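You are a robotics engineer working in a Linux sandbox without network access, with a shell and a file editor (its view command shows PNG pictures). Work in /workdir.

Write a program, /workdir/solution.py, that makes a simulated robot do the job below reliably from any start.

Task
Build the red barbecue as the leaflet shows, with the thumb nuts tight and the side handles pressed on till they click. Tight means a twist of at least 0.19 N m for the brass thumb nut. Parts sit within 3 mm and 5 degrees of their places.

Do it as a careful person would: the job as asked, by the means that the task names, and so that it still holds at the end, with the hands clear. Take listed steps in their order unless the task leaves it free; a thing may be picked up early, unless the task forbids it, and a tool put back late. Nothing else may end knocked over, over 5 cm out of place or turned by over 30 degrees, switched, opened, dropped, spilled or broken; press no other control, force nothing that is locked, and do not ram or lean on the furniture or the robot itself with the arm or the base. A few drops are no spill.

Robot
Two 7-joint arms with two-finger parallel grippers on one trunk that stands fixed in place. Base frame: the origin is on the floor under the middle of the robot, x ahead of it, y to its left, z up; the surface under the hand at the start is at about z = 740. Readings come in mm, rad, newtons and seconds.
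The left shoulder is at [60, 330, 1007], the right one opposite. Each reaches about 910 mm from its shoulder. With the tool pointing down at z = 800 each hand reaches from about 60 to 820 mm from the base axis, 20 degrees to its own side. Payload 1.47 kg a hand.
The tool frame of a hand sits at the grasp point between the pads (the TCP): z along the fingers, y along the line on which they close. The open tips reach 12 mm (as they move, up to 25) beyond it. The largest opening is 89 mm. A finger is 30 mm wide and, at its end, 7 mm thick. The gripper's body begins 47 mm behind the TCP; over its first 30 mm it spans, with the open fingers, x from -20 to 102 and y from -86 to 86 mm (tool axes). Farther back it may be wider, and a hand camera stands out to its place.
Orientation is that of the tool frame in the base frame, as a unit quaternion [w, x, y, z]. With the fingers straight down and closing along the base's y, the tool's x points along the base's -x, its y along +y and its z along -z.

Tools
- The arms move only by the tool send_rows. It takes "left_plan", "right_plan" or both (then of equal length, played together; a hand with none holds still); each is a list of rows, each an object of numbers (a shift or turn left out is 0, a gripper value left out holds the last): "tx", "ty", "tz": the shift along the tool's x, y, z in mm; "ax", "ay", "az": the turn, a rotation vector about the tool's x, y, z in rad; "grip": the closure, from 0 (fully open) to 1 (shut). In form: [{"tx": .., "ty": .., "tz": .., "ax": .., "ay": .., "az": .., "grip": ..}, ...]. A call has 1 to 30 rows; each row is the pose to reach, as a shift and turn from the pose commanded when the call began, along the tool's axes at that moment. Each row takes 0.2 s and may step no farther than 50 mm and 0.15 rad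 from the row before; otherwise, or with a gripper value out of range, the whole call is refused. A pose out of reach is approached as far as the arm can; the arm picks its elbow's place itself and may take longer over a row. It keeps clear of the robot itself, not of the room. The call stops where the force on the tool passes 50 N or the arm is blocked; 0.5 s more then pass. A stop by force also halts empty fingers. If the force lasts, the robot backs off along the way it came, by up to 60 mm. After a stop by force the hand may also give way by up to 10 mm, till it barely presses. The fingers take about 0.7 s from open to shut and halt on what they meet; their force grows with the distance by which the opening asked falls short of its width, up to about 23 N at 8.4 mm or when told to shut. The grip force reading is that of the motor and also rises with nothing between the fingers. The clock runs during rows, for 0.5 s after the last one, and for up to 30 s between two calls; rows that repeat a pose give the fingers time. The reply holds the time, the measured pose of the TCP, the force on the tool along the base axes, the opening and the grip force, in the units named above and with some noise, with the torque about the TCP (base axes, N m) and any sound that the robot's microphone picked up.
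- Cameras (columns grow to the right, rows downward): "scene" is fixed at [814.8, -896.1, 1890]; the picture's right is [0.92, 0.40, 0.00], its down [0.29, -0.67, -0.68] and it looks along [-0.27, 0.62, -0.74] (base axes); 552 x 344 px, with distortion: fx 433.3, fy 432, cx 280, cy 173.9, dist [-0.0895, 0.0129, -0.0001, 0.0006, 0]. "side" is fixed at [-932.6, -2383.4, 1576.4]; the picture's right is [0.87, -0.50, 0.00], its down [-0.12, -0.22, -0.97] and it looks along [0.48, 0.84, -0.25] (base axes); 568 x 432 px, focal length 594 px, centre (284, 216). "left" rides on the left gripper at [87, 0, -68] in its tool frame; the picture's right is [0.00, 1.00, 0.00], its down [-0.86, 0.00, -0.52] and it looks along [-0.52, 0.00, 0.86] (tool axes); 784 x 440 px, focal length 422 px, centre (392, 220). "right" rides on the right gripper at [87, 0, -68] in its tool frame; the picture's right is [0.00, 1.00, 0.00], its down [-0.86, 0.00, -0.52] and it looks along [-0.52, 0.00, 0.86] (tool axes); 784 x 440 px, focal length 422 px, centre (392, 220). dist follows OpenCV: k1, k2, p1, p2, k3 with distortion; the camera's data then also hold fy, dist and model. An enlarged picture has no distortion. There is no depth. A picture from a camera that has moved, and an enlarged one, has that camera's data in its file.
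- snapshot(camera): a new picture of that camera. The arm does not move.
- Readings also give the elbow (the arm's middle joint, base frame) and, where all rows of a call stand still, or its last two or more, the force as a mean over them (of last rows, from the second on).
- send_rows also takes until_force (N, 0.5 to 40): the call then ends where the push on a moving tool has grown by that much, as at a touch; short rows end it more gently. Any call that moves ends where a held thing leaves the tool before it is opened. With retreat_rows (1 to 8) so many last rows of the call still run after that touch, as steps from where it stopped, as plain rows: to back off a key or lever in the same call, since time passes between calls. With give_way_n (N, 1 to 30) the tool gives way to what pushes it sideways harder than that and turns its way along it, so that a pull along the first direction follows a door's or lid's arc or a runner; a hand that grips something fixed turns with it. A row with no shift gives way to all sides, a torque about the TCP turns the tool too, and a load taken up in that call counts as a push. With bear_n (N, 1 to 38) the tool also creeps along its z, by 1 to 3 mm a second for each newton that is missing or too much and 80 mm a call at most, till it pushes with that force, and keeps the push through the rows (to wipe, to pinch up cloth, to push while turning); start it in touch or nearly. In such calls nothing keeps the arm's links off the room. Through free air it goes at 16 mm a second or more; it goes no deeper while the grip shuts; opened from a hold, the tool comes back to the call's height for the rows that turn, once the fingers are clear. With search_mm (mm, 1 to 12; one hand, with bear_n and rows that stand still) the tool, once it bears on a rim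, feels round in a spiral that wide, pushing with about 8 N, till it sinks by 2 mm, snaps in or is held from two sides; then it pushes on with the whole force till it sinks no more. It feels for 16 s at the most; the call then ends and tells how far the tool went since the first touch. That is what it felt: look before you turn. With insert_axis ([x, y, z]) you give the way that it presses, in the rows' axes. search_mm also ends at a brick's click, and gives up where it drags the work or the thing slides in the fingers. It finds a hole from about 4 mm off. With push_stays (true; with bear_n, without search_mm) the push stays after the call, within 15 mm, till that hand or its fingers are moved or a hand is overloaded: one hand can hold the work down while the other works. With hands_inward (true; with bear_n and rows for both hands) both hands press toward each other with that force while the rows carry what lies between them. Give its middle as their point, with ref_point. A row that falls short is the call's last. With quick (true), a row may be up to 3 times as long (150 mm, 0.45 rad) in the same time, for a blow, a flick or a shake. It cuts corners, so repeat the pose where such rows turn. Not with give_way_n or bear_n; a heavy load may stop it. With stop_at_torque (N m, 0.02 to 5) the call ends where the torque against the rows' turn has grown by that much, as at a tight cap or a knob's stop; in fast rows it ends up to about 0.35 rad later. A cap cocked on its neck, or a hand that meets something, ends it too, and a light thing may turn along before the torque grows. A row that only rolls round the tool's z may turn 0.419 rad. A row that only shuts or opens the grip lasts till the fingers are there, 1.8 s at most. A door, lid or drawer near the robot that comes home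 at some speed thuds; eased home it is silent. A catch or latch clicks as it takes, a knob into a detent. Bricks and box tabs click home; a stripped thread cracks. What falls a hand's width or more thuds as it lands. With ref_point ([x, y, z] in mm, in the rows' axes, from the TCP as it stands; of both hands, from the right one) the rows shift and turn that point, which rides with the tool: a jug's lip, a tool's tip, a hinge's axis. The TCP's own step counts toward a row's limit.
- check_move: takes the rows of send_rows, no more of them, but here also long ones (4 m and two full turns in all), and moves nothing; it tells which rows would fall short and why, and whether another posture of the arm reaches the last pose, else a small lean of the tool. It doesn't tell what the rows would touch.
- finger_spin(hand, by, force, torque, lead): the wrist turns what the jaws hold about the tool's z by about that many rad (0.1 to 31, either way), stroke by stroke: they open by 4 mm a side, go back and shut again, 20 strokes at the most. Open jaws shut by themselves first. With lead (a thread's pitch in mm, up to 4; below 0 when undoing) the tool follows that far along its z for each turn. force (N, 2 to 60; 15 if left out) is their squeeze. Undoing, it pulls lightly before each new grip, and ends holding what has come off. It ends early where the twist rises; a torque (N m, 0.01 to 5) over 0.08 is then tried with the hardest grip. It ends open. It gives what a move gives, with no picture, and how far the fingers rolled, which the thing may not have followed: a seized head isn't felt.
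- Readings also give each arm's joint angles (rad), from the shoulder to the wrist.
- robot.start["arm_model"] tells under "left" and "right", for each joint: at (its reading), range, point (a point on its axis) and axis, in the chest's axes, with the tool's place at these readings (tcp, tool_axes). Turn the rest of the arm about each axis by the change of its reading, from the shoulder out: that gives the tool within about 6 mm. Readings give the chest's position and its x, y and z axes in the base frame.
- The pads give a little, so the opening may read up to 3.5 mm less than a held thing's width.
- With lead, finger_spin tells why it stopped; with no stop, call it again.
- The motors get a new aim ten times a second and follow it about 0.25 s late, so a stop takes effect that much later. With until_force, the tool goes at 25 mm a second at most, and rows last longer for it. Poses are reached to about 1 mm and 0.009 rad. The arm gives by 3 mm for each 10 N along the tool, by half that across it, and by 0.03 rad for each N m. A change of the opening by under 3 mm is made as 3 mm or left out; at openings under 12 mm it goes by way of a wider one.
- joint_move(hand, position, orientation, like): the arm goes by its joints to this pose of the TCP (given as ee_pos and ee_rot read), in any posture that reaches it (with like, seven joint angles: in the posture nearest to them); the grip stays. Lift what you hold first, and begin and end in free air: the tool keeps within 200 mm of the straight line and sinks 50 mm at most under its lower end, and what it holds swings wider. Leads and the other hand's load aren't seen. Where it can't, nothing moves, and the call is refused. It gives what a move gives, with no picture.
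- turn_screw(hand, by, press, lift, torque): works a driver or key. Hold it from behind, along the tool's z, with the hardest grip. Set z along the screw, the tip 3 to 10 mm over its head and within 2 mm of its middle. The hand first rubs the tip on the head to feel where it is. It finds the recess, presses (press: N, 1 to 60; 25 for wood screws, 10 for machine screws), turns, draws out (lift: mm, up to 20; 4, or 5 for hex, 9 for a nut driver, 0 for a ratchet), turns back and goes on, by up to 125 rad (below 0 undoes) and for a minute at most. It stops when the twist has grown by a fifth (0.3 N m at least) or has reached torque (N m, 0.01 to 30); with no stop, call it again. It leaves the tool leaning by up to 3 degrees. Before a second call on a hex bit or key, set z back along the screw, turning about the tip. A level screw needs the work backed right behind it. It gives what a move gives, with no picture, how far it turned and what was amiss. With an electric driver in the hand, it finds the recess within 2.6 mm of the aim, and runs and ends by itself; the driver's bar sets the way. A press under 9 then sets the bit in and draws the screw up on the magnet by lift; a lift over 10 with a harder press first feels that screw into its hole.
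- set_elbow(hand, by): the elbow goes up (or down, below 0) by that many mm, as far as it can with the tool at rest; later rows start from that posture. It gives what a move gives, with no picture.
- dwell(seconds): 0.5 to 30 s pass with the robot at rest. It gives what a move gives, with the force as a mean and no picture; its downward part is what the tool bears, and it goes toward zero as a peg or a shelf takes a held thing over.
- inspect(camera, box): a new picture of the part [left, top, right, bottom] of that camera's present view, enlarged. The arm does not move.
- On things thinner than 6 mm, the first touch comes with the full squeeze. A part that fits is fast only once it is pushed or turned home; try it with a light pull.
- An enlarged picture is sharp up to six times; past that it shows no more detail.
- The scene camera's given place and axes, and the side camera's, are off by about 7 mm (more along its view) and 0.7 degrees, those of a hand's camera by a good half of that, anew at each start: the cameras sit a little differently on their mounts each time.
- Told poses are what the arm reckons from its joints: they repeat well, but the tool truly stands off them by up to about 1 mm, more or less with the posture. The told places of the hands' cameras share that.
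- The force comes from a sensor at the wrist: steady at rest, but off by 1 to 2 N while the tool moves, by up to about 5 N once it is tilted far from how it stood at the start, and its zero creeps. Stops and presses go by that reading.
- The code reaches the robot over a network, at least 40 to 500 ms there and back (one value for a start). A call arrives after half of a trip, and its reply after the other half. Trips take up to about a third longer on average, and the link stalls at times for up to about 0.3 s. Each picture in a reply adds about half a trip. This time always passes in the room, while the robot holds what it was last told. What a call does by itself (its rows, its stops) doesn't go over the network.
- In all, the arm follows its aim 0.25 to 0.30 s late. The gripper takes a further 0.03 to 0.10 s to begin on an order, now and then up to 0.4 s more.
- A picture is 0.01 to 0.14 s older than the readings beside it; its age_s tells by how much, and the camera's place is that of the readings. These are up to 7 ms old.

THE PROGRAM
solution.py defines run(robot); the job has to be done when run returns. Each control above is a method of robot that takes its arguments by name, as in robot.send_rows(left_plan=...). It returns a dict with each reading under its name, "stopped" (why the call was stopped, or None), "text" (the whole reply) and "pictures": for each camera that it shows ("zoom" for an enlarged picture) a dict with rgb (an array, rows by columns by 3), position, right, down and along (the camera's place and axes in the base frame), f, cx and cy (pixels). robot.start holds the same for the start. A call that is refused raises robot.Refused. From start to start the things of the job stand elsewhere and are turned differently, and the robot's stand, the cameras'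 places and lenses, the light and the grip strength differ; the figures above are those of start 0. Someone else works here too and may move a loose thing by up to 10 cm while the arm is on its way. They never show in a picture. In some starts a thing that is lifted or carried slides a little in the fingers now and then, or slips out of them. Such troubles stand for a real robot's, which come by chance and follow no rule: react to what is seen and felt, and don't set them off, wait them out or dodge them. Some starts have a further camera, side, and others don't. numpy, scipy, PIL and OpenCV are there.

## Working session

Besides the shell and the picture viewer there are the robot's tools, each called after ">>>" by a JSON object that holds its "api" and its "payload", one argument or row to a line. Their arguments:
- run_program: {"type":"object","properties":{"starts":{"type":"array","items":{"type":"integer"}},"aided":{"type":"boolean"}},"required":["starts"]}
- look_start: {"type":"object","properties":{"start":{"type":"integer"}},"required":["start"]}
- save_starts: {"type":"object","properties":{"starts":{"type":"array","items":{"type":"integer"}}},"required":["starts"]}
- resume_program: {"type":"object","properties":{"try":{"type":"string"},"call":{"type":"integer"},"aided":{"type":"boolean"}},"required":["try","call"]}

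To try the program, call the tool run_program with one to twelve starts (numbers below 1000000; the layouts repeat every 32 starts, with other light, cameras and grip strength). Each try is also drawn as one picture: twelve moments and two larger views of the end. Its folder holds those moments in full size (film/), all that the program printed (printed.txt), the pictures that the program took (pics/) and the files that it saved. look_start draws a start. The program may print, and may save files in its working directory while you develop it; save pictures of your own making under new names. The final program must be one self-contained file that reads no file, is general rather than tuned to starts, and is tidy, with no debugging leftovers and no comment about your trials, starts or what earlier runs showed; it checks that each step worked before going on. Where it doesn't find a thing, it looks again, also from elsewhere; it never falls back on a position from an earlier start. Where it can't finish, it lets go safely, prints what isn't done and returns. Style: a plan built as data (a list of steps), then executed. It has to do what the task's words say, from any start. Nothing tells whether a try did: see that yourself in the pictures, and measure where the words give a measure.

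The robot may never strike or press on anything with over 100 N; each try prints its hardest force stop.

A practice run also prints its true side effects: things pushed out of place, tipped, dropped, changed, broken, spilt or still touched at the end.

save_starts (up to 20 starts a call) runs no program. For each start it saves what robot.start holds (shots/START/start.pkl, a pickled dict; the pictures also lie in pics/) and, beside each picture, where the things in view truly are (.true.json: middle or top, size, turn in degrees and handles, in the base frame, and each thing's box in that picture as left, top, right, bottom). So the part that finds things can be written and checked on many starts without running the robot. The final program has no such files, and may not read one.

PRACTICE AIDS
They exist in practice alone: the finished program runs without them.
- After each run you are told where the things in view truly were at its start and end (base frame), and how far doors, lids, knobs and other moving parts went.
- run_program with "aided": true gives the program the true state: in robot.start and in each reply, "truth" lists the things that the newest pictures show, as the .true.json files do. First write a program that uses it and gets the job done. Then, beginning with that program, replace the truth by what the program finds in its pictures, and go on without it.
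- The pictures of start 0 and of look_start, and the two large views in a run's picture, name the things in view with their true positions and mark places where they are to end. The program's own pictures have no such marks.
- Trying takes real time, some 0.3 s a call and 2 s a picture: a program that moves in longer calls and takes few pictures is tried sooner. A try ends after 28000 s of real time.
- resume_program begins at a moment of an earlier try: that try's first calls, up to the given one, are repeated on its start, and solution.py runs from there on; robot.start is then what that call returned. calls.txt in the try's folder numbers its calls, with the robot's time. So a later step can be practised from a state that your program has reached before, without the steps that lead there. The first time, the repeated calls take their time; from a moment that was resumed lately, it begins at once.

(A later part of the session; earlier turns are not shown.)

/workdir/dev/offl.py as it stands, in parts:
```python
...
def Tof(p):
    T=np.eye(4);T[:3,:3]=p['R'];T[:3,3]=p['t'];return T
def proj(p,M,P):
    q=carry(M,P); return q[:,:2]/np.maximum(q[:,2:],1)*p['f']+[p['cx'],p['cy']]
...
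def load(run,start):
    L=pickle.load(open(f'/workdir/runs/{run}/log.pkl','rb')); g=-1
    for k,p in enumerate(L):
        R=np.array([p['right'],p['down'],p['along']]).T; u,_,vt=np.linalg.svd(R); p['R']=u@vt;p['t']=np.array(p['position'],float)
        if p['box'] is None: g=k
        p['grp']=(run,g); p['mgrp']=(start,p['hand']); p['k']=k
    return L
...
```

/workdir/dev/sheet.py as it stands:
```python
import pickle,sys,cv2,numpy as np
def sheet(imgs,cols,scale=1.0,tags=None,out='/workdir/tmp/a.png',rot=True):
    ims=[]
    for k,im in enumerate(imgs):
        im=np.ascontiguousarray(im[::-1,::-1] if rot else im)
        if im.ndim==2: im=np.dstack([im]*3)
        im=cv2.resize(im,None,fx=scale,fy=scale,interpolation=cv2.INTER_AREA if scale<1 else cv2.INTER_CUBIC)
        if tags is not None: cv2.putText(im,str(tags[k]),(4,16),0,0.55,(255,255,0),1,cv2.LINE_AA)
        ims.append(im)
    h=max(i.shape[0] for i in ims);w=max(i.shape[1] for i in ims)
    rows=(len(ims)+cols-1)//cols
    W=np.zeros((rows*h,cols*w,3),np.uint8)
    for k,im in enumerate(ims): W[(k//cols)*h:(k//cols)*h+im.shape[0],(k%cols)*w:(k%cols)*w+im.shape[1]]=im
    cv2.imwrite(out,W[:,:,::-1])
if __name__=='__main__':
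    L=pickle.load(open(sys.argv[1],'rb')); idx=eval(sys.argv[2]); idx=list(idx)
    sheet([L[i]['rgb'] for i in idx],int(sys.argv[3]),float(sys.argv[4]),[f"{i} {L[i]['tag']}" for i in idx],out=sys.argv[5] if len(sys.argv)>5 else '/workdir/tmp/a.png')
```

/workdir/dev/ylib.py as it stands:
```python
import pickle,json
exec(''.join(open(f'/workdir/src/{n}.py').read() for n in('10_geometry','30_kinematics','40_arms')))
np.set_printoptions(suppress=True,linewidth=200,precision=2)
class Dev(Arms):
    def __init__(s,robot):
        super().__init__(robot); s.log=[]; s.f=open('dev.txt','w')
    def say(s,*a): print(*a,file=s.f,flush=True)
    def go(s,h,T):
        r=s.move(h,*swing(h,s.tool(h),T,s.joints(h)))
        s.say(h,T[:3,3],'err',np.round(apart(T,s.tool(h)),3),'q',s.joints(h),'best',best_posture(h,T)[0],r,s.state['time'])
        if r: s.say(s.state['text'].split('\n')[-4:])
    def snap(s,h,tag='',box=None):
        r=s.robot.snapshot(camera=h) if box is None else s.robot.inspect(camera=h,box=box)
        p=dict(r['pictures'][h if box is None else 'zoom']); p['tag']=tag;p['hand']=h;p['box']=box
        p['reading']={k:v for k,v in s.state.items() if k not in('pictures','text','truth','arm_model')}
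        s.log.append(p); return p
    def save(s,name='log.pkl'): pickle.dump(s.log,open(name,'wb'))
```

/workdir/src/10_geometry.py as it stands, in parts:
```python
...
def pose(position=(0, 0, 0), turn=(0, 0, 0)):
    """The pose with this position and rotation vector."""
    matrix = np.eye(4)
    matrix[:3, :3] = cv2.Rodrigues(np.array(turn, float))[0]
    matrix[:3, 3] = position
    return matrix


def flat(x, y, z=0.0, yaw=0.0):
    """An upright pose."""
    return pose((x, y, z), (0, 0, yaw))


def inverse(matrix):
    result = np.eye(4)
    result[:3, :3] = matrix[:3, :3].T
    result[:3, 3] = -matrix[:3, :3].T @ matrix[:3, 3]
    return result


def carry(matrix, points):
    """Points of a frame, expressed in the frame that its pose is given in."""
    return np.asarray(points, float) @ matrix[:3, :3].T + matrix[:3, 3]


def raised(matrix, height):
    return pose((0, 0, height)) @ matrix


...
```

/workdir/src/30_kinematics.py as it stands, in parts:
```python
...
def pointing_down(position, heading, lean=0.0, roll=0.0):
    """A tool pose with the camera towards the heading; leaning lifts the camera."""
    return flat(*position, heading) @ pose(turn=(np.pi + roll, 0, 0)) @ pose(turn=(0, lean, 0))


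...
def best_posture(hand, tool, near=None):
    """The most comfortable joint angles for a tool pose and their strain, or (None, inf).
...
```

View /workdir/tmp/b.png

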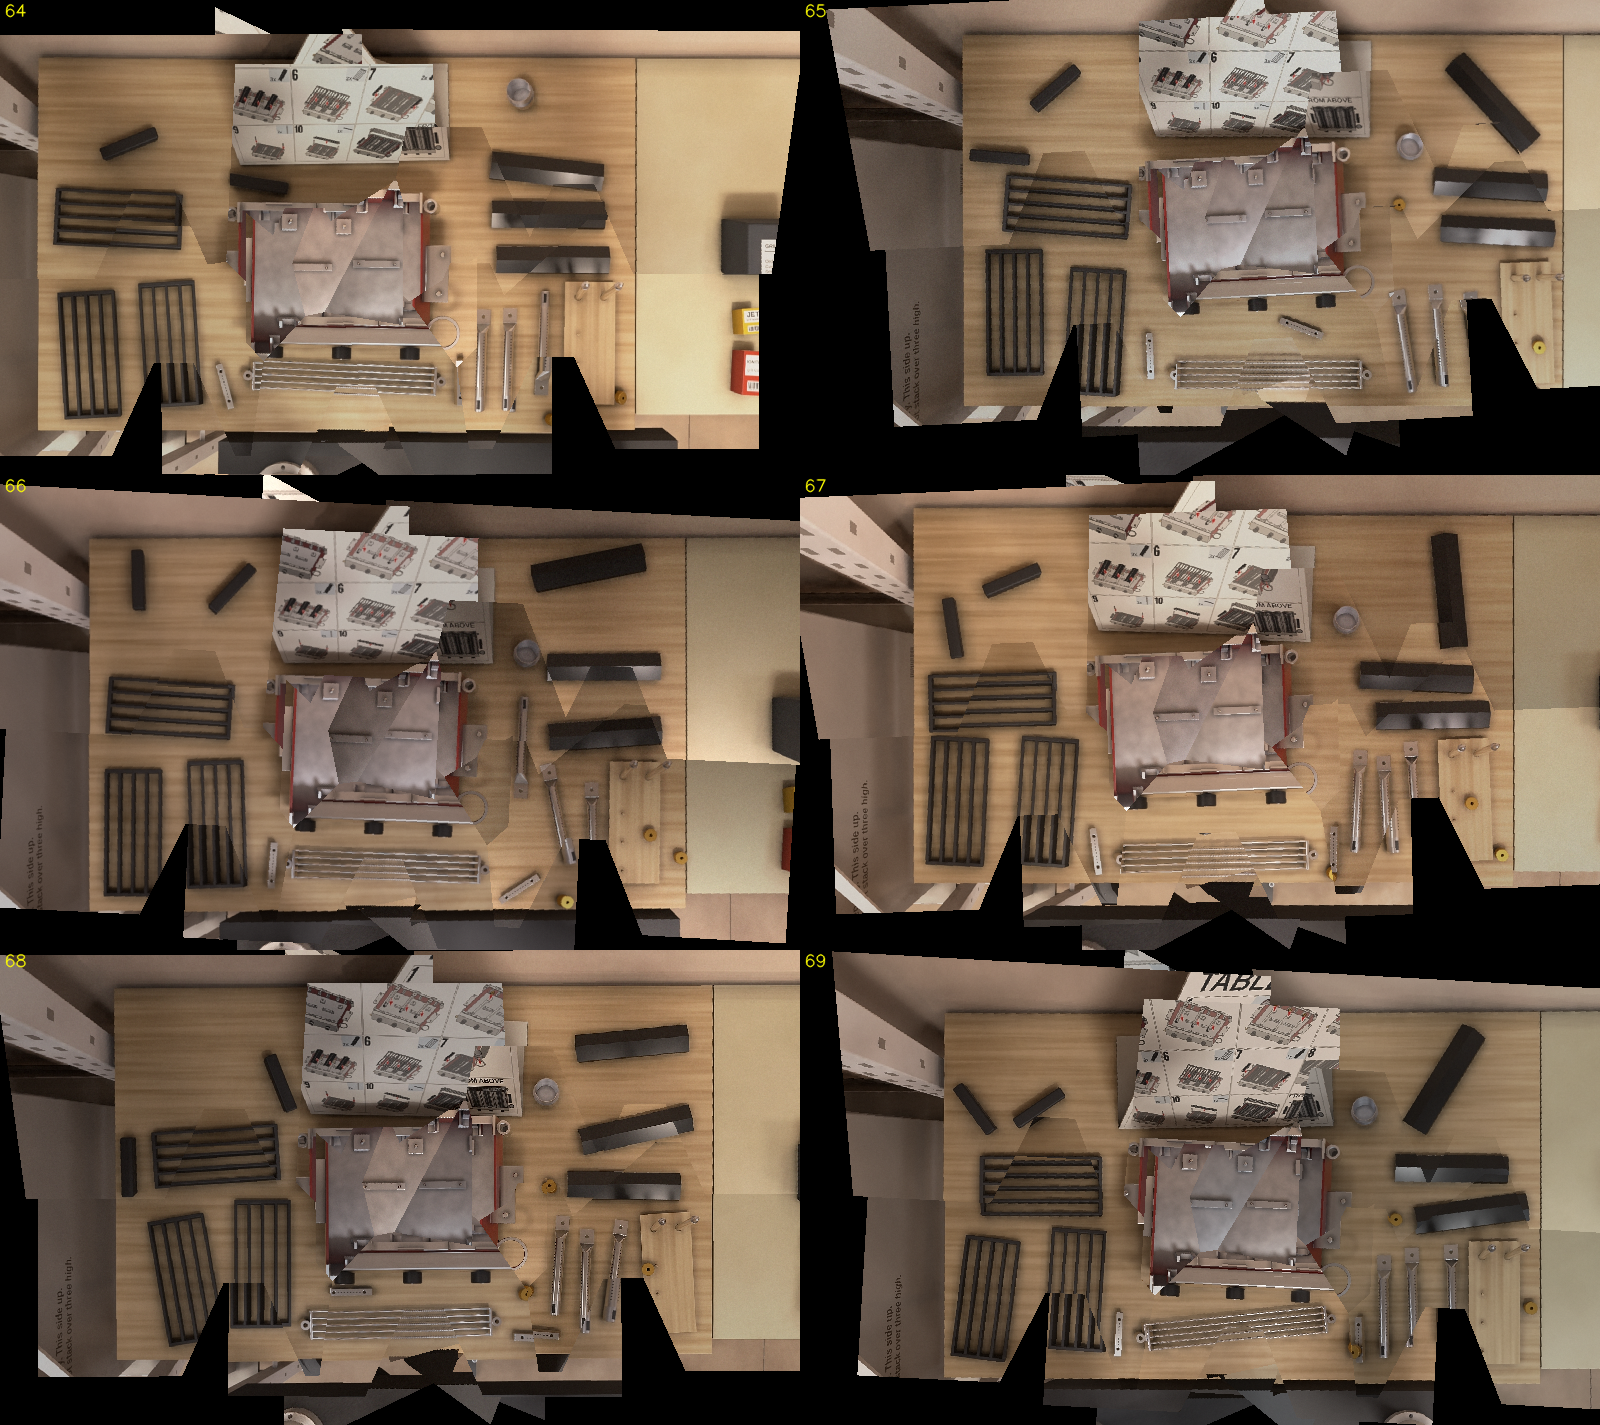

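View /workdir/tmp/a.png

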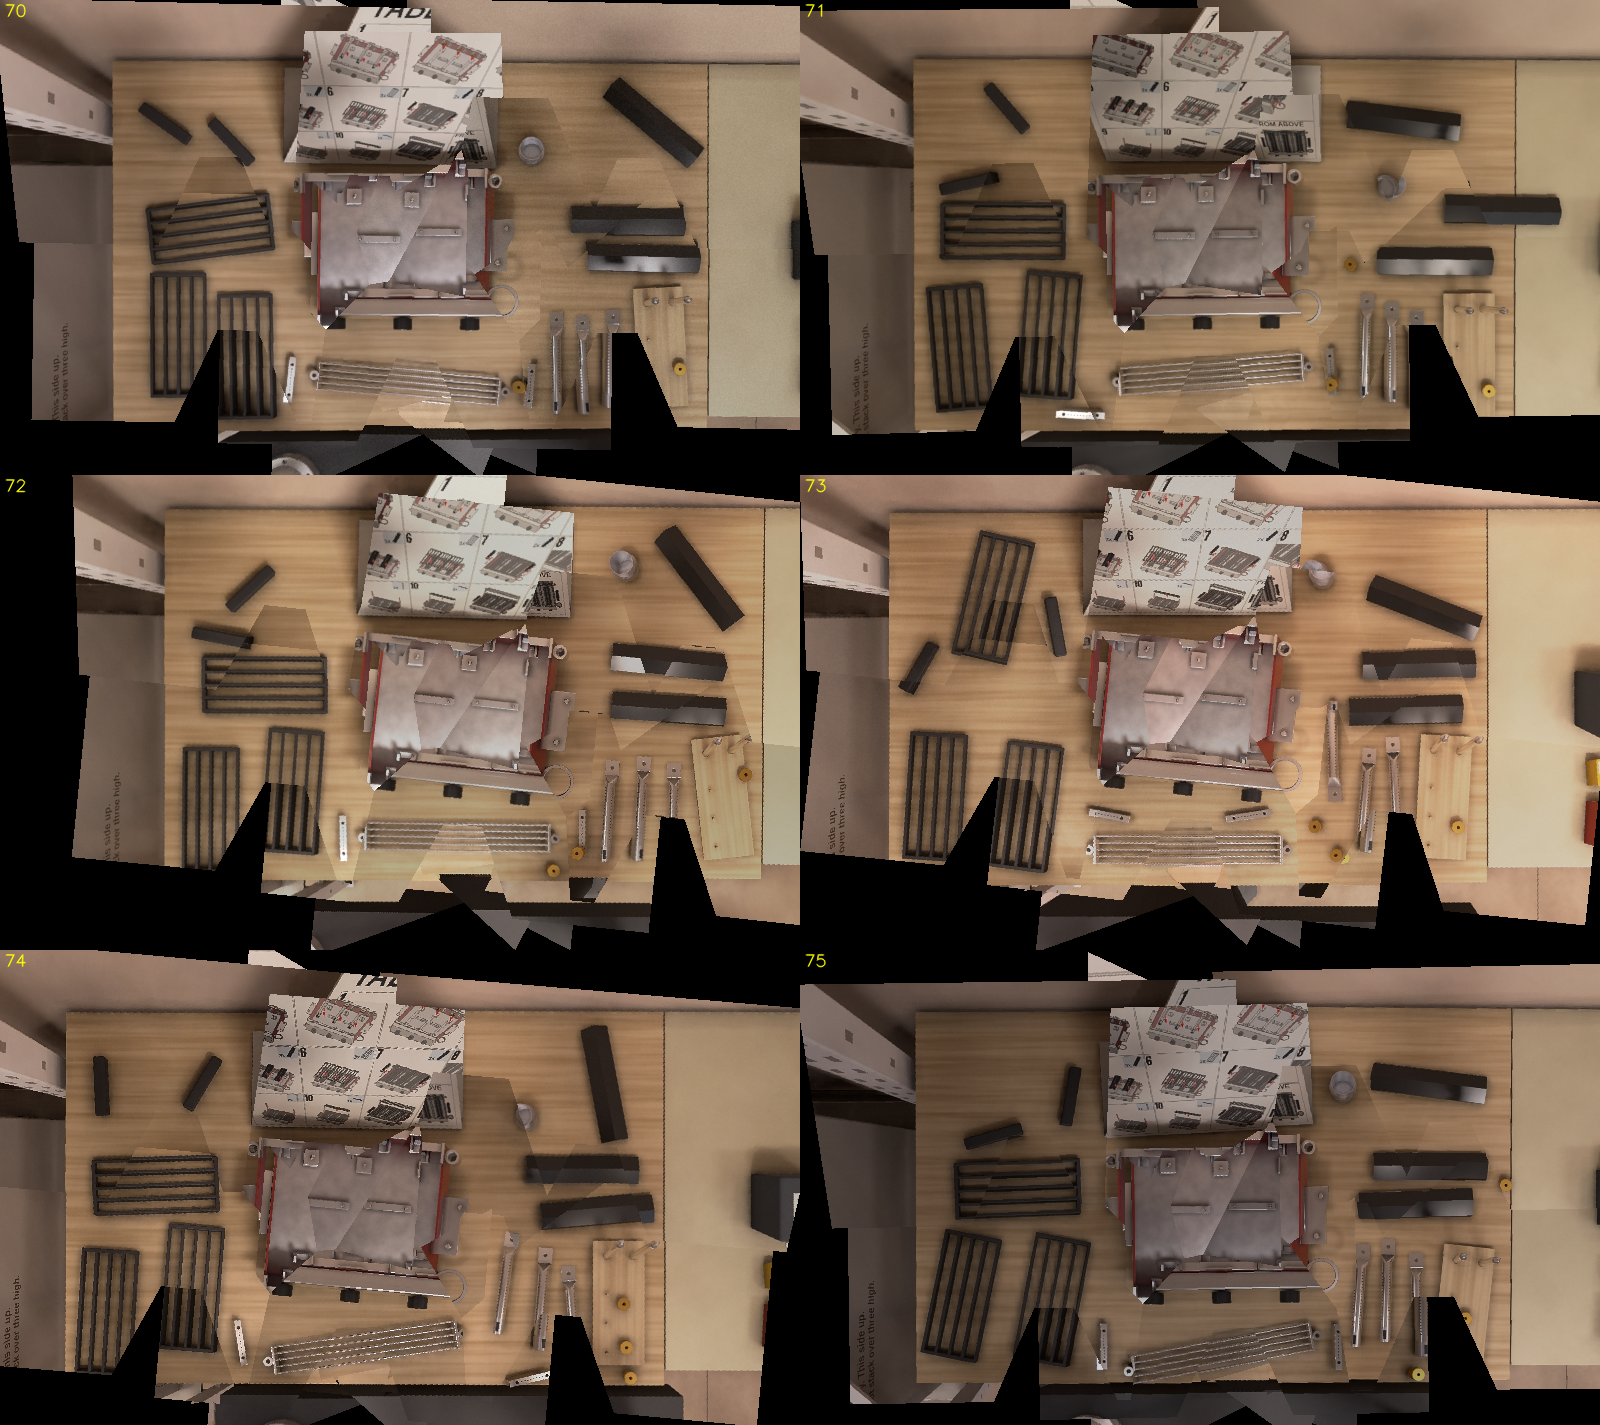

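```bash
cd /workdir && cat > tmp/z.py <<'E'
import sys,json; sys.path.insert(0,'/workdir/dev')
from offl import *
spots={67:(1332,873),69:(1355,1350),70:(518,386),71:(1332,384),72:(577,853),73:(1336,855),68:(648,1269),66:(650,833),64:(620,397),74:(626,1347)}
ims=[];tags=[]
for s,(u,v) in spots.items():
    u%=800;v%=475; P=np.array([[1050-2*v,900-2*u,748.]])
    n=0
    for p in load(f'007_start{s}',s):
        M=inverse(Tof(p));uv=proj(p,M,P)[0]
        if carry(M,P)[0,2]>0 and 10<uv[0]<774 and 10<uv[1]<430 and not((uv[1]>262)&(np.abs(uv[0]-392)<38+(uv[1]-262)*.45)):
            ims.append(cv2.getRectSubPix(p['rgb'],(90,90),tuple(uv)));tags.append(f"{s} v{p['k']}")
sheet(ims,6,3.0,tags)
E
python3 tmp/z.py
```

```text
(no output)
```

View /workdir/tmp/a.png

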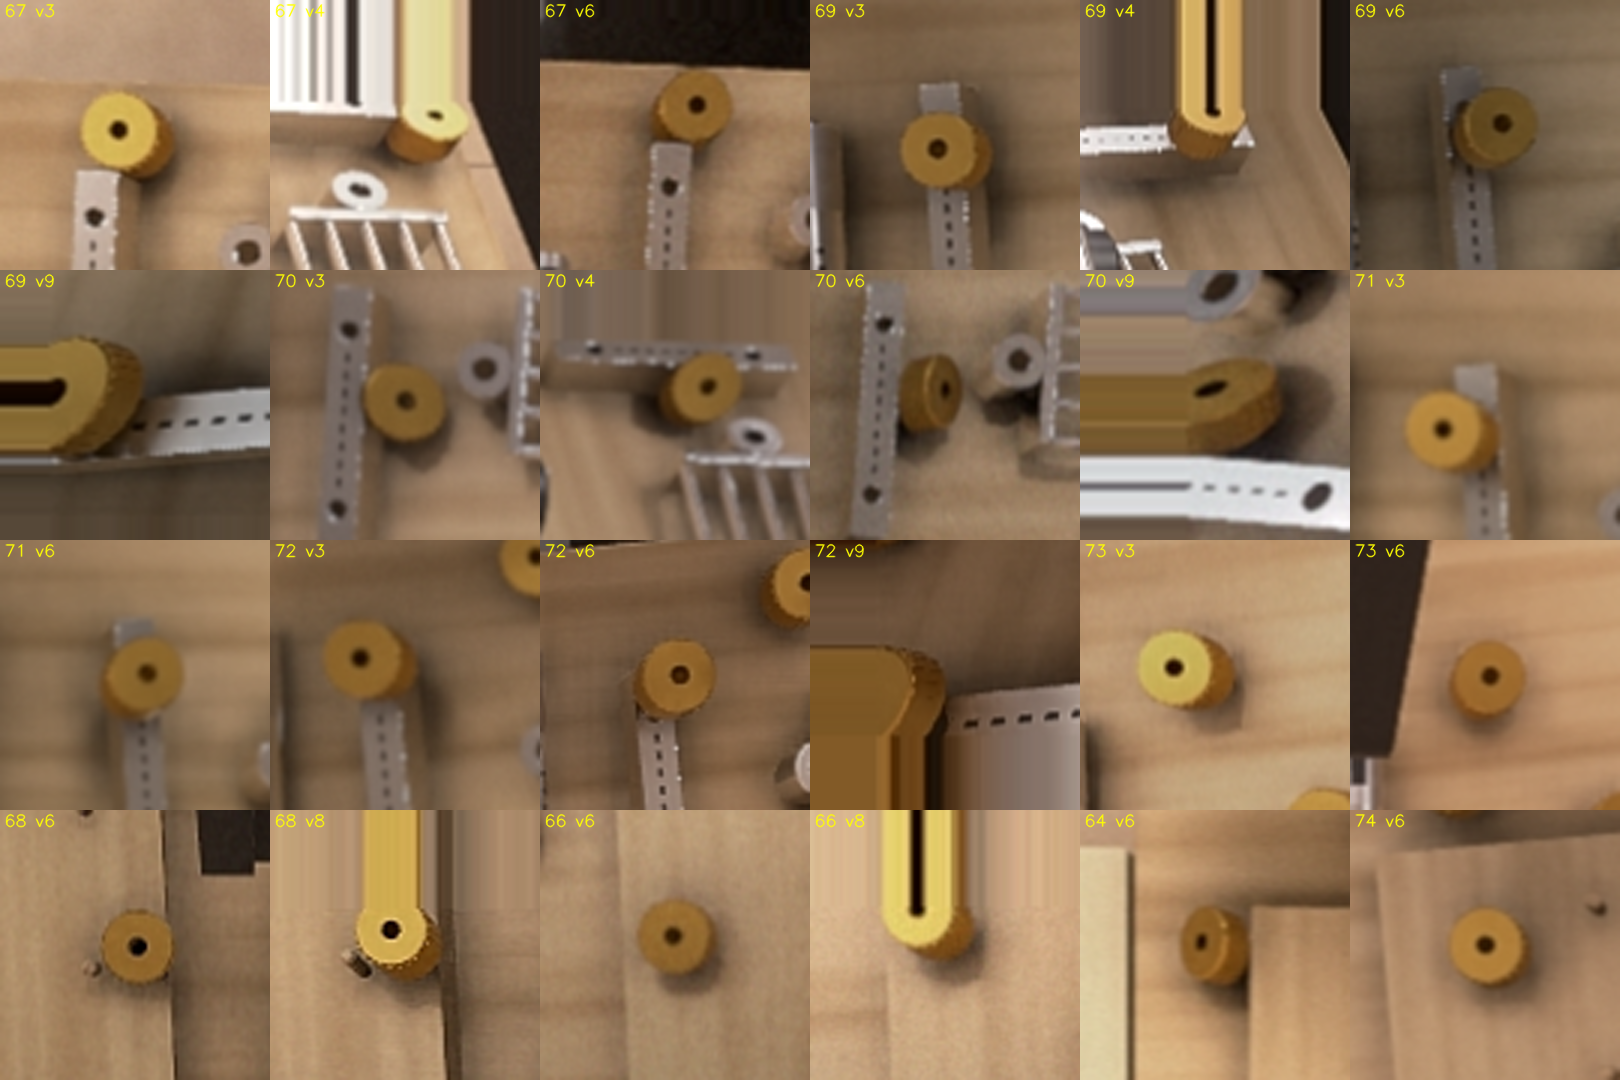

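```bash
cd /workdir
cat > tmp/z.py <<'E'
import sys,json; sys.path.insert(0,'/workdir/dev')
from offl import *
ims=[];tags=[]
for s,k in((64,6),(65,3),(68,8),(69,6),(75,0),(73,3)):
    p=load(f'007_start{s}',s)[k]
    l=np.log(cv2.GaussianBlur(p['rgb'].astype(np.float32),(0,0),1.0)+8)
    c=l[...,2]-l[...,0]; lum=l.mean(2); g=l[...,1]-(l[...,0]+l[...,2])/2
    h,e=np.histogram(c,np.arange(-1.5,-0.3,0.02)); c0=e[h.argmax()]+.01; w=np.abs(c-c0)<.05
    print(s,c0.round(2),np.median(p['rgb'][w],0),np.median(g[w]).round(3))
    ims+=[p['rgb'],np.clip(128+(c-c0)*200,0,255).astype(np.uint8),np.clip(128+(g-np.median(g[w]))*600,0,255).astype(np.uint8)]
sheet(ims,3,0.62)
E
python3 tmp/z.py
```

```text
64 -0.53 [190. 150. 107.] 0.045
65 -0.43 [151. 125.  94.] 0.041
68 -0.53 [161. 125.  91.] 0.037
69 -0.41 [123. 103.  79.] 0.04
75 -0.43 [97. 78. 59.] 0.012
73 -0.47 [172. 137. 103.] 0.027
```

View /workdir/tmp/a.png

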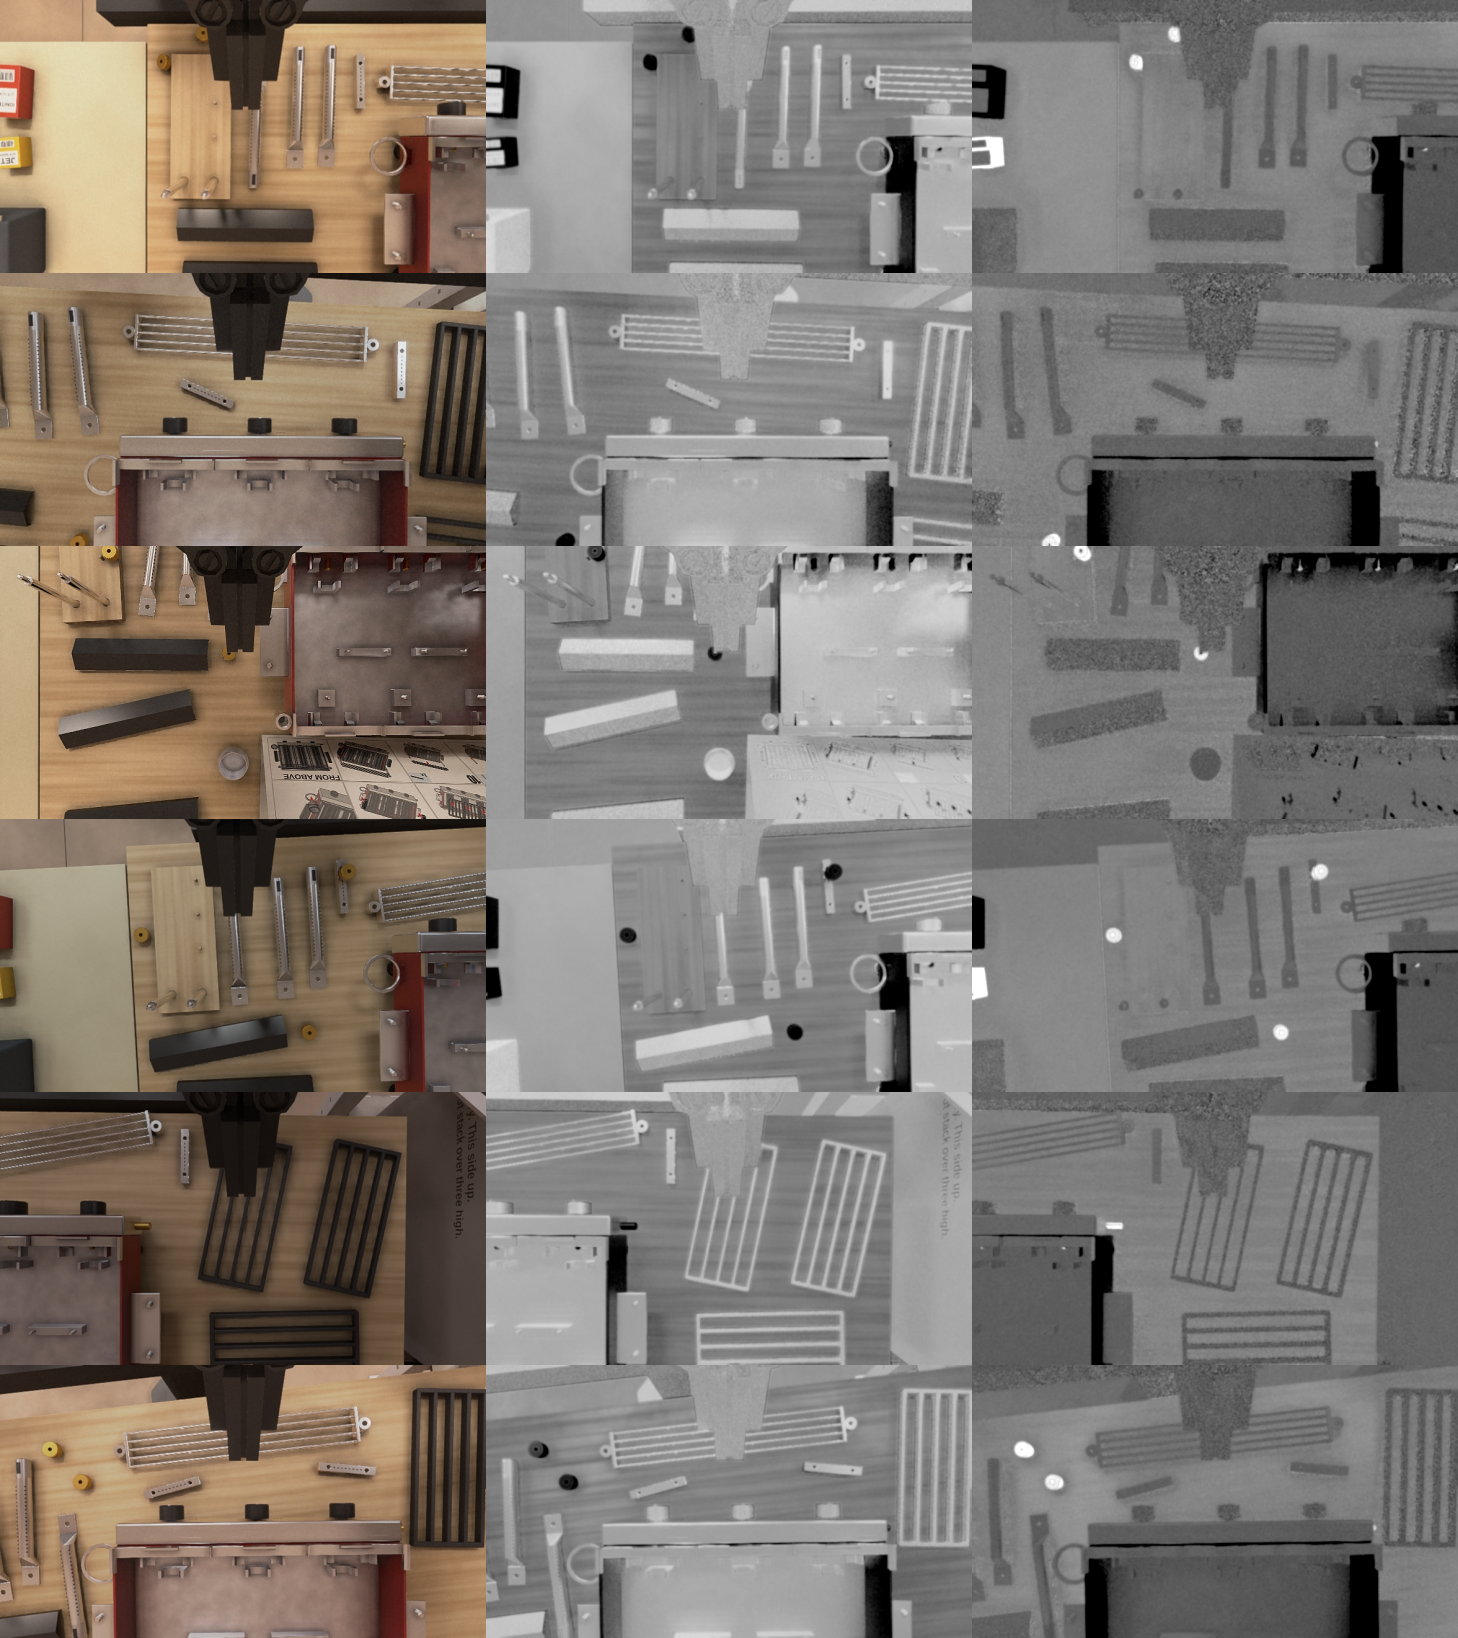

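```bash
cd /workdir && cat > tmp/z.py <<'E'
import sys,json; sys.path.insert(0,'/workdir/dev')
from ylib import *
def truthF(s):
    t=[t for t in json.load(open(f'/workdir/shots/{s%32}/pics/000_scene.true.json'))['things'] if 'firebox' in t['name']][0]
    return flat(*t['centre'][:2],740,np.radians(t['yaw']+90))@flat(15,8.5)
def need(h,F,p,heads):
    for l in (0,.15,.3,.45,.6,.8,1.0,1.3):
        for hd in heads:
          for sg in (1,-1):
            T=F@pointing_down(p,hd,l*sg)@pose((0,0,-24))
            if best_posture(h,T)[0] is not None and best_posture(h,raised(T,60))[0] is not None: return l
    return 9
X=(0,np.pi);Y=(np.pi/2,-np.pi/2);A=np.arange(12)*np.pi/6
print('s  Fx Fy | stud R,M,L (r/l) | burner L by r | tent L by r| grate R by l | handle R by l | sockL by r, sockR by l | rack r/l | chan')
for s in range(32):
    F=truthF(s); f=lambda *a:'%.1f'%need(a[0],F,*a[1:])
    print(s,F[:2,3].round(),'|',*[f('right',(82.8,y,62),A)+'/'+f('left',(82.8,y,62),A) for y in(-118,0,118)],'|',f('right',(10,0,58),X),f('right',(10,118,58),X),'|',f('left',(0,-118,107),X),'|',f('left',(0,-209,82),X),'|',f('right',(112,192,160),A),f('left',(112,-192,160),A),'|',f('right',(112,0,186),Y),f('left',(112,0,186),Y))
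E
python3 tmp/z.py
```

```text
s  Fx Fy | stud R,M,L (r/l) | burner L by r | tent L by r| grate R by l | handle R by l | sockL by r, sockR by l | rack r/l | chan
0 [509. 212.] | 0.0/0.0 0.3/0.0 0.6/0.0 | 0.1 0.8 | 0.0 | 0.0 | 9.0 0.0 | 0.6 0.0
1 [606. -14.] | 0.0/0.3 0.0/0.1 0.3/0.0 | 0.0 0.0 | 0.1 | 0.5 | 0.6 0.8 | 0.6 0.6
2 [517. 142.] | 0.0/0.0 0.1/0.0 0.5/0.0 | 0.0 0.3 | 0.0 | 0.0 | 0.8 0.0 | 0.5 0.0
3 [566.  92.] | 0.0/0.0 0.1/0.0 0.5/0.0 | 0.0 0.3 | 0.0 | 0.0 | 0.8 0.3 | 0.6 0.0
4 [569.  74.] | 0.0/0.0 0.1/0.0 0.3/0.0 | 0.0 0.1 | 0.0 | 0.0 | 0.8 0.3 | 0.5 0.1
5 [531.  20.] | 0.0/0.0 0.0/0.0 0.1/0.0 | 0.0 0.0 | 0.0 | 0.0 | 0.5 0.3 | 0.1 0.0
6 [569.  83.] | 0.0/0.0 0.1/0.0 0.5/0.0 | 0.0 0.3 | 0.0 | 0.0 | 0.8 0.3 | 0.5 0.0
7 [568.  93.] | 0.0/0.0 0.1/0.0 0.5/0.0 | 0.0 0.3 | 0.0 | 0.0 | 0.8 0.3 | 0.6 0.0
8 [582. -28.] | 0.0/0.3 0.0/0.0 0.1/0.0 | 0.0 0.0 | 0.0 | 0.3 | 0.6 0.6 | 0.3 0.6
9 [594. 114.] | 0.0/0.0 0.3/0.0 0.6/0.0 | 0.0 0.6 | 0.0 | 0.0 | 1.3 0.3 | 0.6 0.3
10 [530. 183.] | 0.0/0.0 0.1/0.0 0.6/0.0 | 0.0 0.8 | 0.0 | 0.0 | 1.3 0.0 | 0.6 0.0
11 [525.  56.] | 0.0/0.0 0.0/0.0 0.1/0.0 | 0.0 0.0 | 0.0 | 0.0 | 0.6 0.3 | 0.1 0.0
12 [562.  88.] | 0.0/0.0 0.1/0.0 0.5/0.0 | 0.0 0.3 | 0.0 | 0.0 | 0.8 0.3 | 0.5 0.0
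13 [540. 125.] | 0.0/0.0 0.1/0.0 0.5/0.0 | 0.0 0.3 | 0.0 | 0.0 | 0.8 0.1 | 0.5 0.0
14 [542. 202.] | 0.0/0.0 0.3/0.0 0.8/0.0 | 0.1 0.8 | 0.0 | 0.0 | 9.0 0.0 | 0.8 0.0
15 [545.  87.] | 0.0/0.0 0.0/0.0 0.3/0.0 | 0.0 0.1 | 0.0 | 0.0 | 0.8 0.3 | 0.5 0.0
16 [550. 119.] | 0.0/0.0 0.1/0.0 0.5/0.0 | 0.0 0.3 | 0.0 | 0.0 | 0.8 0.1 | 0.5 0.0
17 [525. 153.] | 0.0/0.0 0.1/0.0 0.5/0.0 | 0.0 0.5 | 0.0 | 0.0 | 1.0 0.1 | 0.6 0.0
18 [594. 146.] | 0.1/0.0 0.3/0.0 0.6/0.0 | 0.1 0.6 | 0.0 | 0.0 | 9.0 0.3 | 1.3 0.0
19 [642.  -4.] | 0.0/0.5 0.1/0.1 0.5/0.0 | 0.0 0.1 | 0.3 | 0.6 | 0.8 0.8 | 1.3 0.8
20 [519. 224.] | 0.0/0.0 0.3/0.0 0.8/0.0 | 0.1 1.0 | 0.0 | 0.0 | 9.0 0.0 | 0.8 0.0
21 [619.  74.] | 0.0/0.1 0.3/0.0 0.6/0.0 | 0.0 0.5 | 0.0 | 0.1 | 1.0 0.5 | 1.0 0.6
22 [590.  17.] | 0.0/0.1 0.0/0.0 0.3/0.0 | 0.0 0.1 | 0.0 | 0.1 | 0.8 0.5 | 0.5 0.5
23 [554.  52.] | 0.0/0.0 0.0/0.0 0.3/0.0 | 0.0 0.0 | 0.0 | 0.0 | 0.6 0.3 | 0.3 0.0
24 [539.  38.] | 0.0/0.0 0.0/0.0 0.1/0.0 | 0.0 0.0 | 0.0 | 0.0 | 0.6 0.3 | 0.3 0.0
25 [546. 112.] | 0.0/0.0 0.1/0.0 0.5/0.0 | 0.0 0.3 | 0.0 | 0.0 | 0.8 0.3 | 0.5 0.0
26 [599.  -3.] | 0.0/0.3 0.0/0.0 0.3/0.0 | 0.0 0.0 | 0.1 | 0.3 | 0.6 0.6 | 0.5 0.6
27 [524.  27.] | 0.0/0.0 0.0/0.0 0.1/0.0 | 0.0 0.0 | 0.0 | 0.0 | 0.5 0.3 | 0.1 0.0
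28 [509. 169.] | 0.0/0.0 0.1/0.0 0.5/0.0 | 0.0 0.5 | 0.0 | 0.0 | 1.0 0.0 | 0.5 0.0
29 [571.  92.] | 0.0/0.0 0.1/0.0 0.5/0.0 | 0.0 0.3 | 0.0 | 0.0 | 0.8 0.3 | 0.6 0.0
30 [574. 100.] | 0.0/0.0 0.1/0.0 0.5/0.0 | 0.0 0.3 | 0.0 | 0.0 | 1.0 0.3 | 0.6 0.0
31 [537.  91.] | 0.0/0.0 0.0/0.0 0.3/0.0 | 0.0 0.1 | 0.0 | 0.0 | 0.6 0.3 | 0.5 0.0
```

```bash
cd /workdir && python3 -c "
import pickle
P,T,m=pickle.load(open('tmp/fit3.pkl','rb'))
print({k:round(float(v),1) for k,v in P.items()})
"; python3 - <<'E'
import pickle
for r in('004_start0','005_start0','006_start32'):
    L=pickle.load(open(f'/workdir/runs/{r}/log.pkl','rb'))
    print(r,[(k,p['tag'],'z' if p['box'] else '') for k,p in enumerate(L)])
E
python3 - <<'E'
import json
for t in json.load(open('/workdir/shots/1/pics/000_scene.true.json'))['things']: print({k:v for k,v in t.items() if k!='box'})
E
```

```text
{'pitch': 118.0, 'wy': 177.0, 'wyo': 180.2, 'wx': 127.1, 'wxo': 130.5, 'floor': 46.7, 'bot': 42.7, 'wtop': 105.6, 'lx0': 117.9, 'lx1': 130.5, 'lz': 105.4, 'gx0': 126.2, 'gx1': 130.2, 'gz': 113.9, 'gy': 20.1, 'gb': 3.0, 'gd': 4.5, 'dx0': 117.9, 'dx1': 130.7, 'dw': 1.9, 'dz': 112.7, 'cx0': 99.9, 'cx1': 130.5, 'cy0': 175.2, 'cy1': 180.2, 'sx': 82.7, 'bh': 12.7, 'bz': 56.9, 'sr': 3.0, 'sz': 67.5, 'px': 12.0, 'bw': 5.7, 'bl': 39.7, 'bc': 59.0, 'barz': 60.1, 'pg': 30.0, 'pr': 3.0, 'pz': 69.4, 'tx0': 102.0, 'ty0': 18.1, 'ty1': 28.0, 'ty2': 34.1, 'tz0': 78.2, 'tz1': 81.7, 'tz2': 90.9, 'tsx': 114.0, 'crx0': -91.8, 'crx1': -82.0, 'cri': 10.1, 'cro': 17.0, 'crz0': 56.9, 'crz1': 72.9, 'hx': 49.5, 'hy': 221.6, 'hz': 79.7, 'hpx': 35.0, 'hpy': 209.0, 'hpr': 4.0, 'hpz': 90.9, 'kx': 111.9, 'ky': 191.8, 'kr': 11.1, 'kri': 6.3, 'kz': 105.8, 'kz0': 72.1, 'rx': -101.9, 'ry': -211.9, 'rr': 27.8, 'rri': 23.4, 'rz': 72.0, 'fx': -158.6, 'fy':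 178.8, 'fz': 98.7, 'fz0': 38.7, 'nz': 66.3, 'nx': -110.1, 'nr': 3.8}
004_start0 [(0, '0,31,400,(0, 0)', ''), (1, '0,10,400,(0, 0)', ''), (2, '0,0,260,(60, 0)', ''), (3, '0,0,260,(-60, 0)', ''), (4, '0,5,260,(60, -120)', ''), (5, '0,5,260,(-60, -120)', ''), (6, '0,5,260,(60, 120)', ''), (7, '0,5,260,(-60, 120)', ''), (8, '0,40,260,(70, 0)', ''), (9, '0,40,260,(70, -150)', ''), (10, '0,40,260,(70, 150)', ''), (11, '-45,40,260,(30, -130)', ''), (12, '45,40,260,(30, 130)', ''), (13, '90,31,380,(0, 0)', ''), (14, '90,40,260,(0, 130)', ''), (15, '90,40,260,(0, -180)', ''), (16, '135,40,260,(-70, 100)', ''), (17, '180,31,380,(0, 0)', ''), (18, '180,45,240,(-70, 0)', ''), (19, '180,45,240,(-70, 110)', ''), (20, '225,40,260,(-70, 0)', ''), (21, '270,40,260,(0, 190)', ''), (22, '270,31,380,(0, 0)', '')]
005_start0 [(0, 'left [590, 212, 70] 0 50', ''), (1, 'stud', 'z'), (2, 'tentbr', 'z'), (3, 'ledge', 'z'), (4, 'peg', 'z'), (5, 'left [590, 212, 70] 0 0', ''), (6, 'stud', 'z'), (7, 'tentbr', 'z'), (8, 'ledge', 'z'), (9, 'peg', 'z'), (10, 'left [560, 60, 80] -40 50', ''), (11, 'stud', 'z'), (12, 'sockR', 'z'), (13, 'hpegR', 'z'), (14, 'left [450, 20, 70] 0 5', ''), (15, 'ring', 'z'), (16, 'hplateR', 'z'), (17, 'corner', 'z'), (18, 'left [600, 400, 90] 0 0', ''), (19, 'sockL', 'z'), (20, 'hpeg', 'z'), (21, 'left [480, 20, 70] 80 55', ''), (22, 'ring', 'z'), (23, 'hplateR', 'z'), (24, 'sockR', 'z'), (25, 'left [410, 212, 70] 0 0', ''), (26, 'cradle', 'z'), (27, 'tentbrF', 'z'), (28, 'ledgeF', 'z'), (29, 'left [410, 212, 70] 180 50', ''), (30, 'cradle', 'z'), (31, 'tentbrF', 'z'), (32, 'ledgeF', 'z'), (33, 'left [510, 212, 70] 270 55', ''), (34, 'tentbr side', 'z'), (35, 'cradle side', 'z'), (36, 'peg side', 'z'), (37, 'left [510, 420, 80] 270 60', ''), (38, 'left [278, 450, 10] 0 5',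 ''), (39, 'channel', 'z'), (40, 'left [278, 450, 10] 100 55', ''), (41, 'channel', 'z'), (42, 'rack eye', 'z'), (43, 'left [300, 400, 10] 0 10', ''), (44, 'rack eye', 'z'), (45, 'left [358, 558, 10] 0 10', ''), (46, 'grate', 'z'), (47, 'left [460, 558, 10] 0 55', ''), (48, 'grate', 'z'), (49, 'left [700, 450, 10] 0 35', ''), (50, 'left [700, 400, 10] -30 45', ''), (51, 'right [330, -100, 10] 0 10', ''), (52, 'burner tab', 'z'), (53, 'burner end', 'z'), (54, 'right [330, -190, 10] -90 55', ''), (55, 'burner tab', 'z'), (56, 'burner end', 'z'), (57, 'right [250, -300, 10] -45 25', ''), (58, 'right [450, -280, 80] 0 50', ''), (59, 'post top', 'z'), (60, 'post foot', 'z'), (61, 'right [618, -100, 10] -90 60', ''), (62, 'tent end', 'z'), (63, 'right [618, -200, 10] 0 20', ''), (64, 'right [849, -149, 20] 10 55', ''), (65, 'cup', 'z')]
006_start32 [(0, '(-200, -60)', ''), (1, '(-170, 360)', ''), (2, '(200, 400)', ''), (3, '(170, 120)', ''), (4, '(0, 0)', ''), (5, '(0, 40)', ''), (6, '(-200, -440)', ''), (7, '(180, -500)', ''), (8, '(140, -220)', ''), (9, '(0, -80)', ''), (10, 'side open', ''), (11, 'g0', 'z'), (12, 'g0.4', 'z'), (13, 'g0.7', 'z'), (14, 'g0.85', 'z'), (15, 'g1', 'z'), (16, 'side shut', ''), (17, 'shut', '')]
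{'name': 'red firebox', 'centre': [591.0, -23.0, 796.0], 'size': [462.0, 290.0, 111.0], 'yaw': -87.0, 'tilt': 0, 'foot_top_z': [740.0, 851.0]}
{'name': 'short burner tube', 'centre': [368.0, -307.0, 749.0], 'size': [28.0, 202.0, 19.0], 'yaw': -81.0, 'tilt': 0, 'foot_top_z': [740.0, 759.0]}
{'name': 'short heat tent', 'centre': [588.0, -492.0, 750.0], 'size': [54.0, 226.0, 20.0], 'yaw': -3.0, 'tilt': 0, 'foot_top_z': [740.0, 760.0]}
{'name': 'narrow iron grate', 'centre': [386.0, 309.0, 746.0], 'size': [112.0, 250.0, 13.0], 'yaw': -94.0, 'tilt': 0, 'foot_top_z': [740.0, 753.0]}
{'name': 'short burner tube', 'centre': [379.0, -375.0, 749.0], 'size': [28.0, 202.0, 19.0], 'yaw': -85.0, 'tilt': 0, 'foot_top_z': [740.0, 759.0]}
{'name': 'short heat tent', 'centre': [681.0, -478.0, 750.0], 'size': [54.0, 226.0, 20.0], 'yaw': -3.0, 'tilt': 0, 'foot_top_z': [740.0, 760.0]}
{'name': 'narrow iron grate', 'centre': [424.0, 467.0, 746.0], 'size': [112.0, 250.0, 13.0], 'yaw': -90.0, 'tilt': 0, 'foot_top_z': [740.0, 753.0]}
{'name': 'short burner tube', 'centre': [365.0, -451.0, 749.0], 'size': [28.0, 202.0, 19.0], 'yaw': -82.0, 'tilt': 0, 'foot_top_z': [740.0, 759.0]}
{'name': 'short heat tent', 'centre': [844.0, -482.0, 750.0], 'size': [54.0, 226.0, 20.0], 'yaw': -47.0, 'tilt': 0, 'foot_top_z': [740.0, 760.0]}
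{'name': 'narrow iron grate', 'centre': [635.0, 363.0, 746.0], 'size': [112.0, 250.0, 13.0], 'yaw': -4.0, 'tilt': 0, 'foot_top_z': [740.0, 753.0]}
{'name': 'flame channel', 'centre': [339.0, 200.0, 747.0], 'size': [90.0, 13.0, 14.0], 'yaw': 2.0, 'tilt': 0, 'foot_top_z': [740.0, 754.0]}
{'name': 'rack post', 'centre': [494.0, -523.0, 806.0], 'size': [12.0, 12.0, 124.0], 'yaw': -88.0, 'tilt': 0, 'foot_top_z': [744.0, 868.0]}
{'name': 'flame channel', 'centre': [393.0, -104.0, 747.0], 'size': [90.0, 13.0, 14.0], 'yaw': -110.0, 'tilt': 0, 'foot_top_z': [740.0, 754.0]}
{'name': 'rack post', 'centre': [496.0, -573.0, 806.0], 'size': [12.0, 12.0, 124.0], 'yaw': -88.0, 'tilt': 0, 'foot_top_z': [744.0, 868.0]}
{'name': 'warming rack', 'centre': [302.0, -40.0, 748.0], 'size': [403.0, 56.0, 16.0], 'yaw': -90.0, 'tilt': 0, 'foot_top_z': [740.0, 756.0]}
{'name': 'grease cup', 'centre': [754.0, -315.0, 761.0], 'size': [51.0, 51.0, 42.0], 'yaw': 99.0, 'tilt': 0, 'foot_top_z': [740.0, 782.0]}
```

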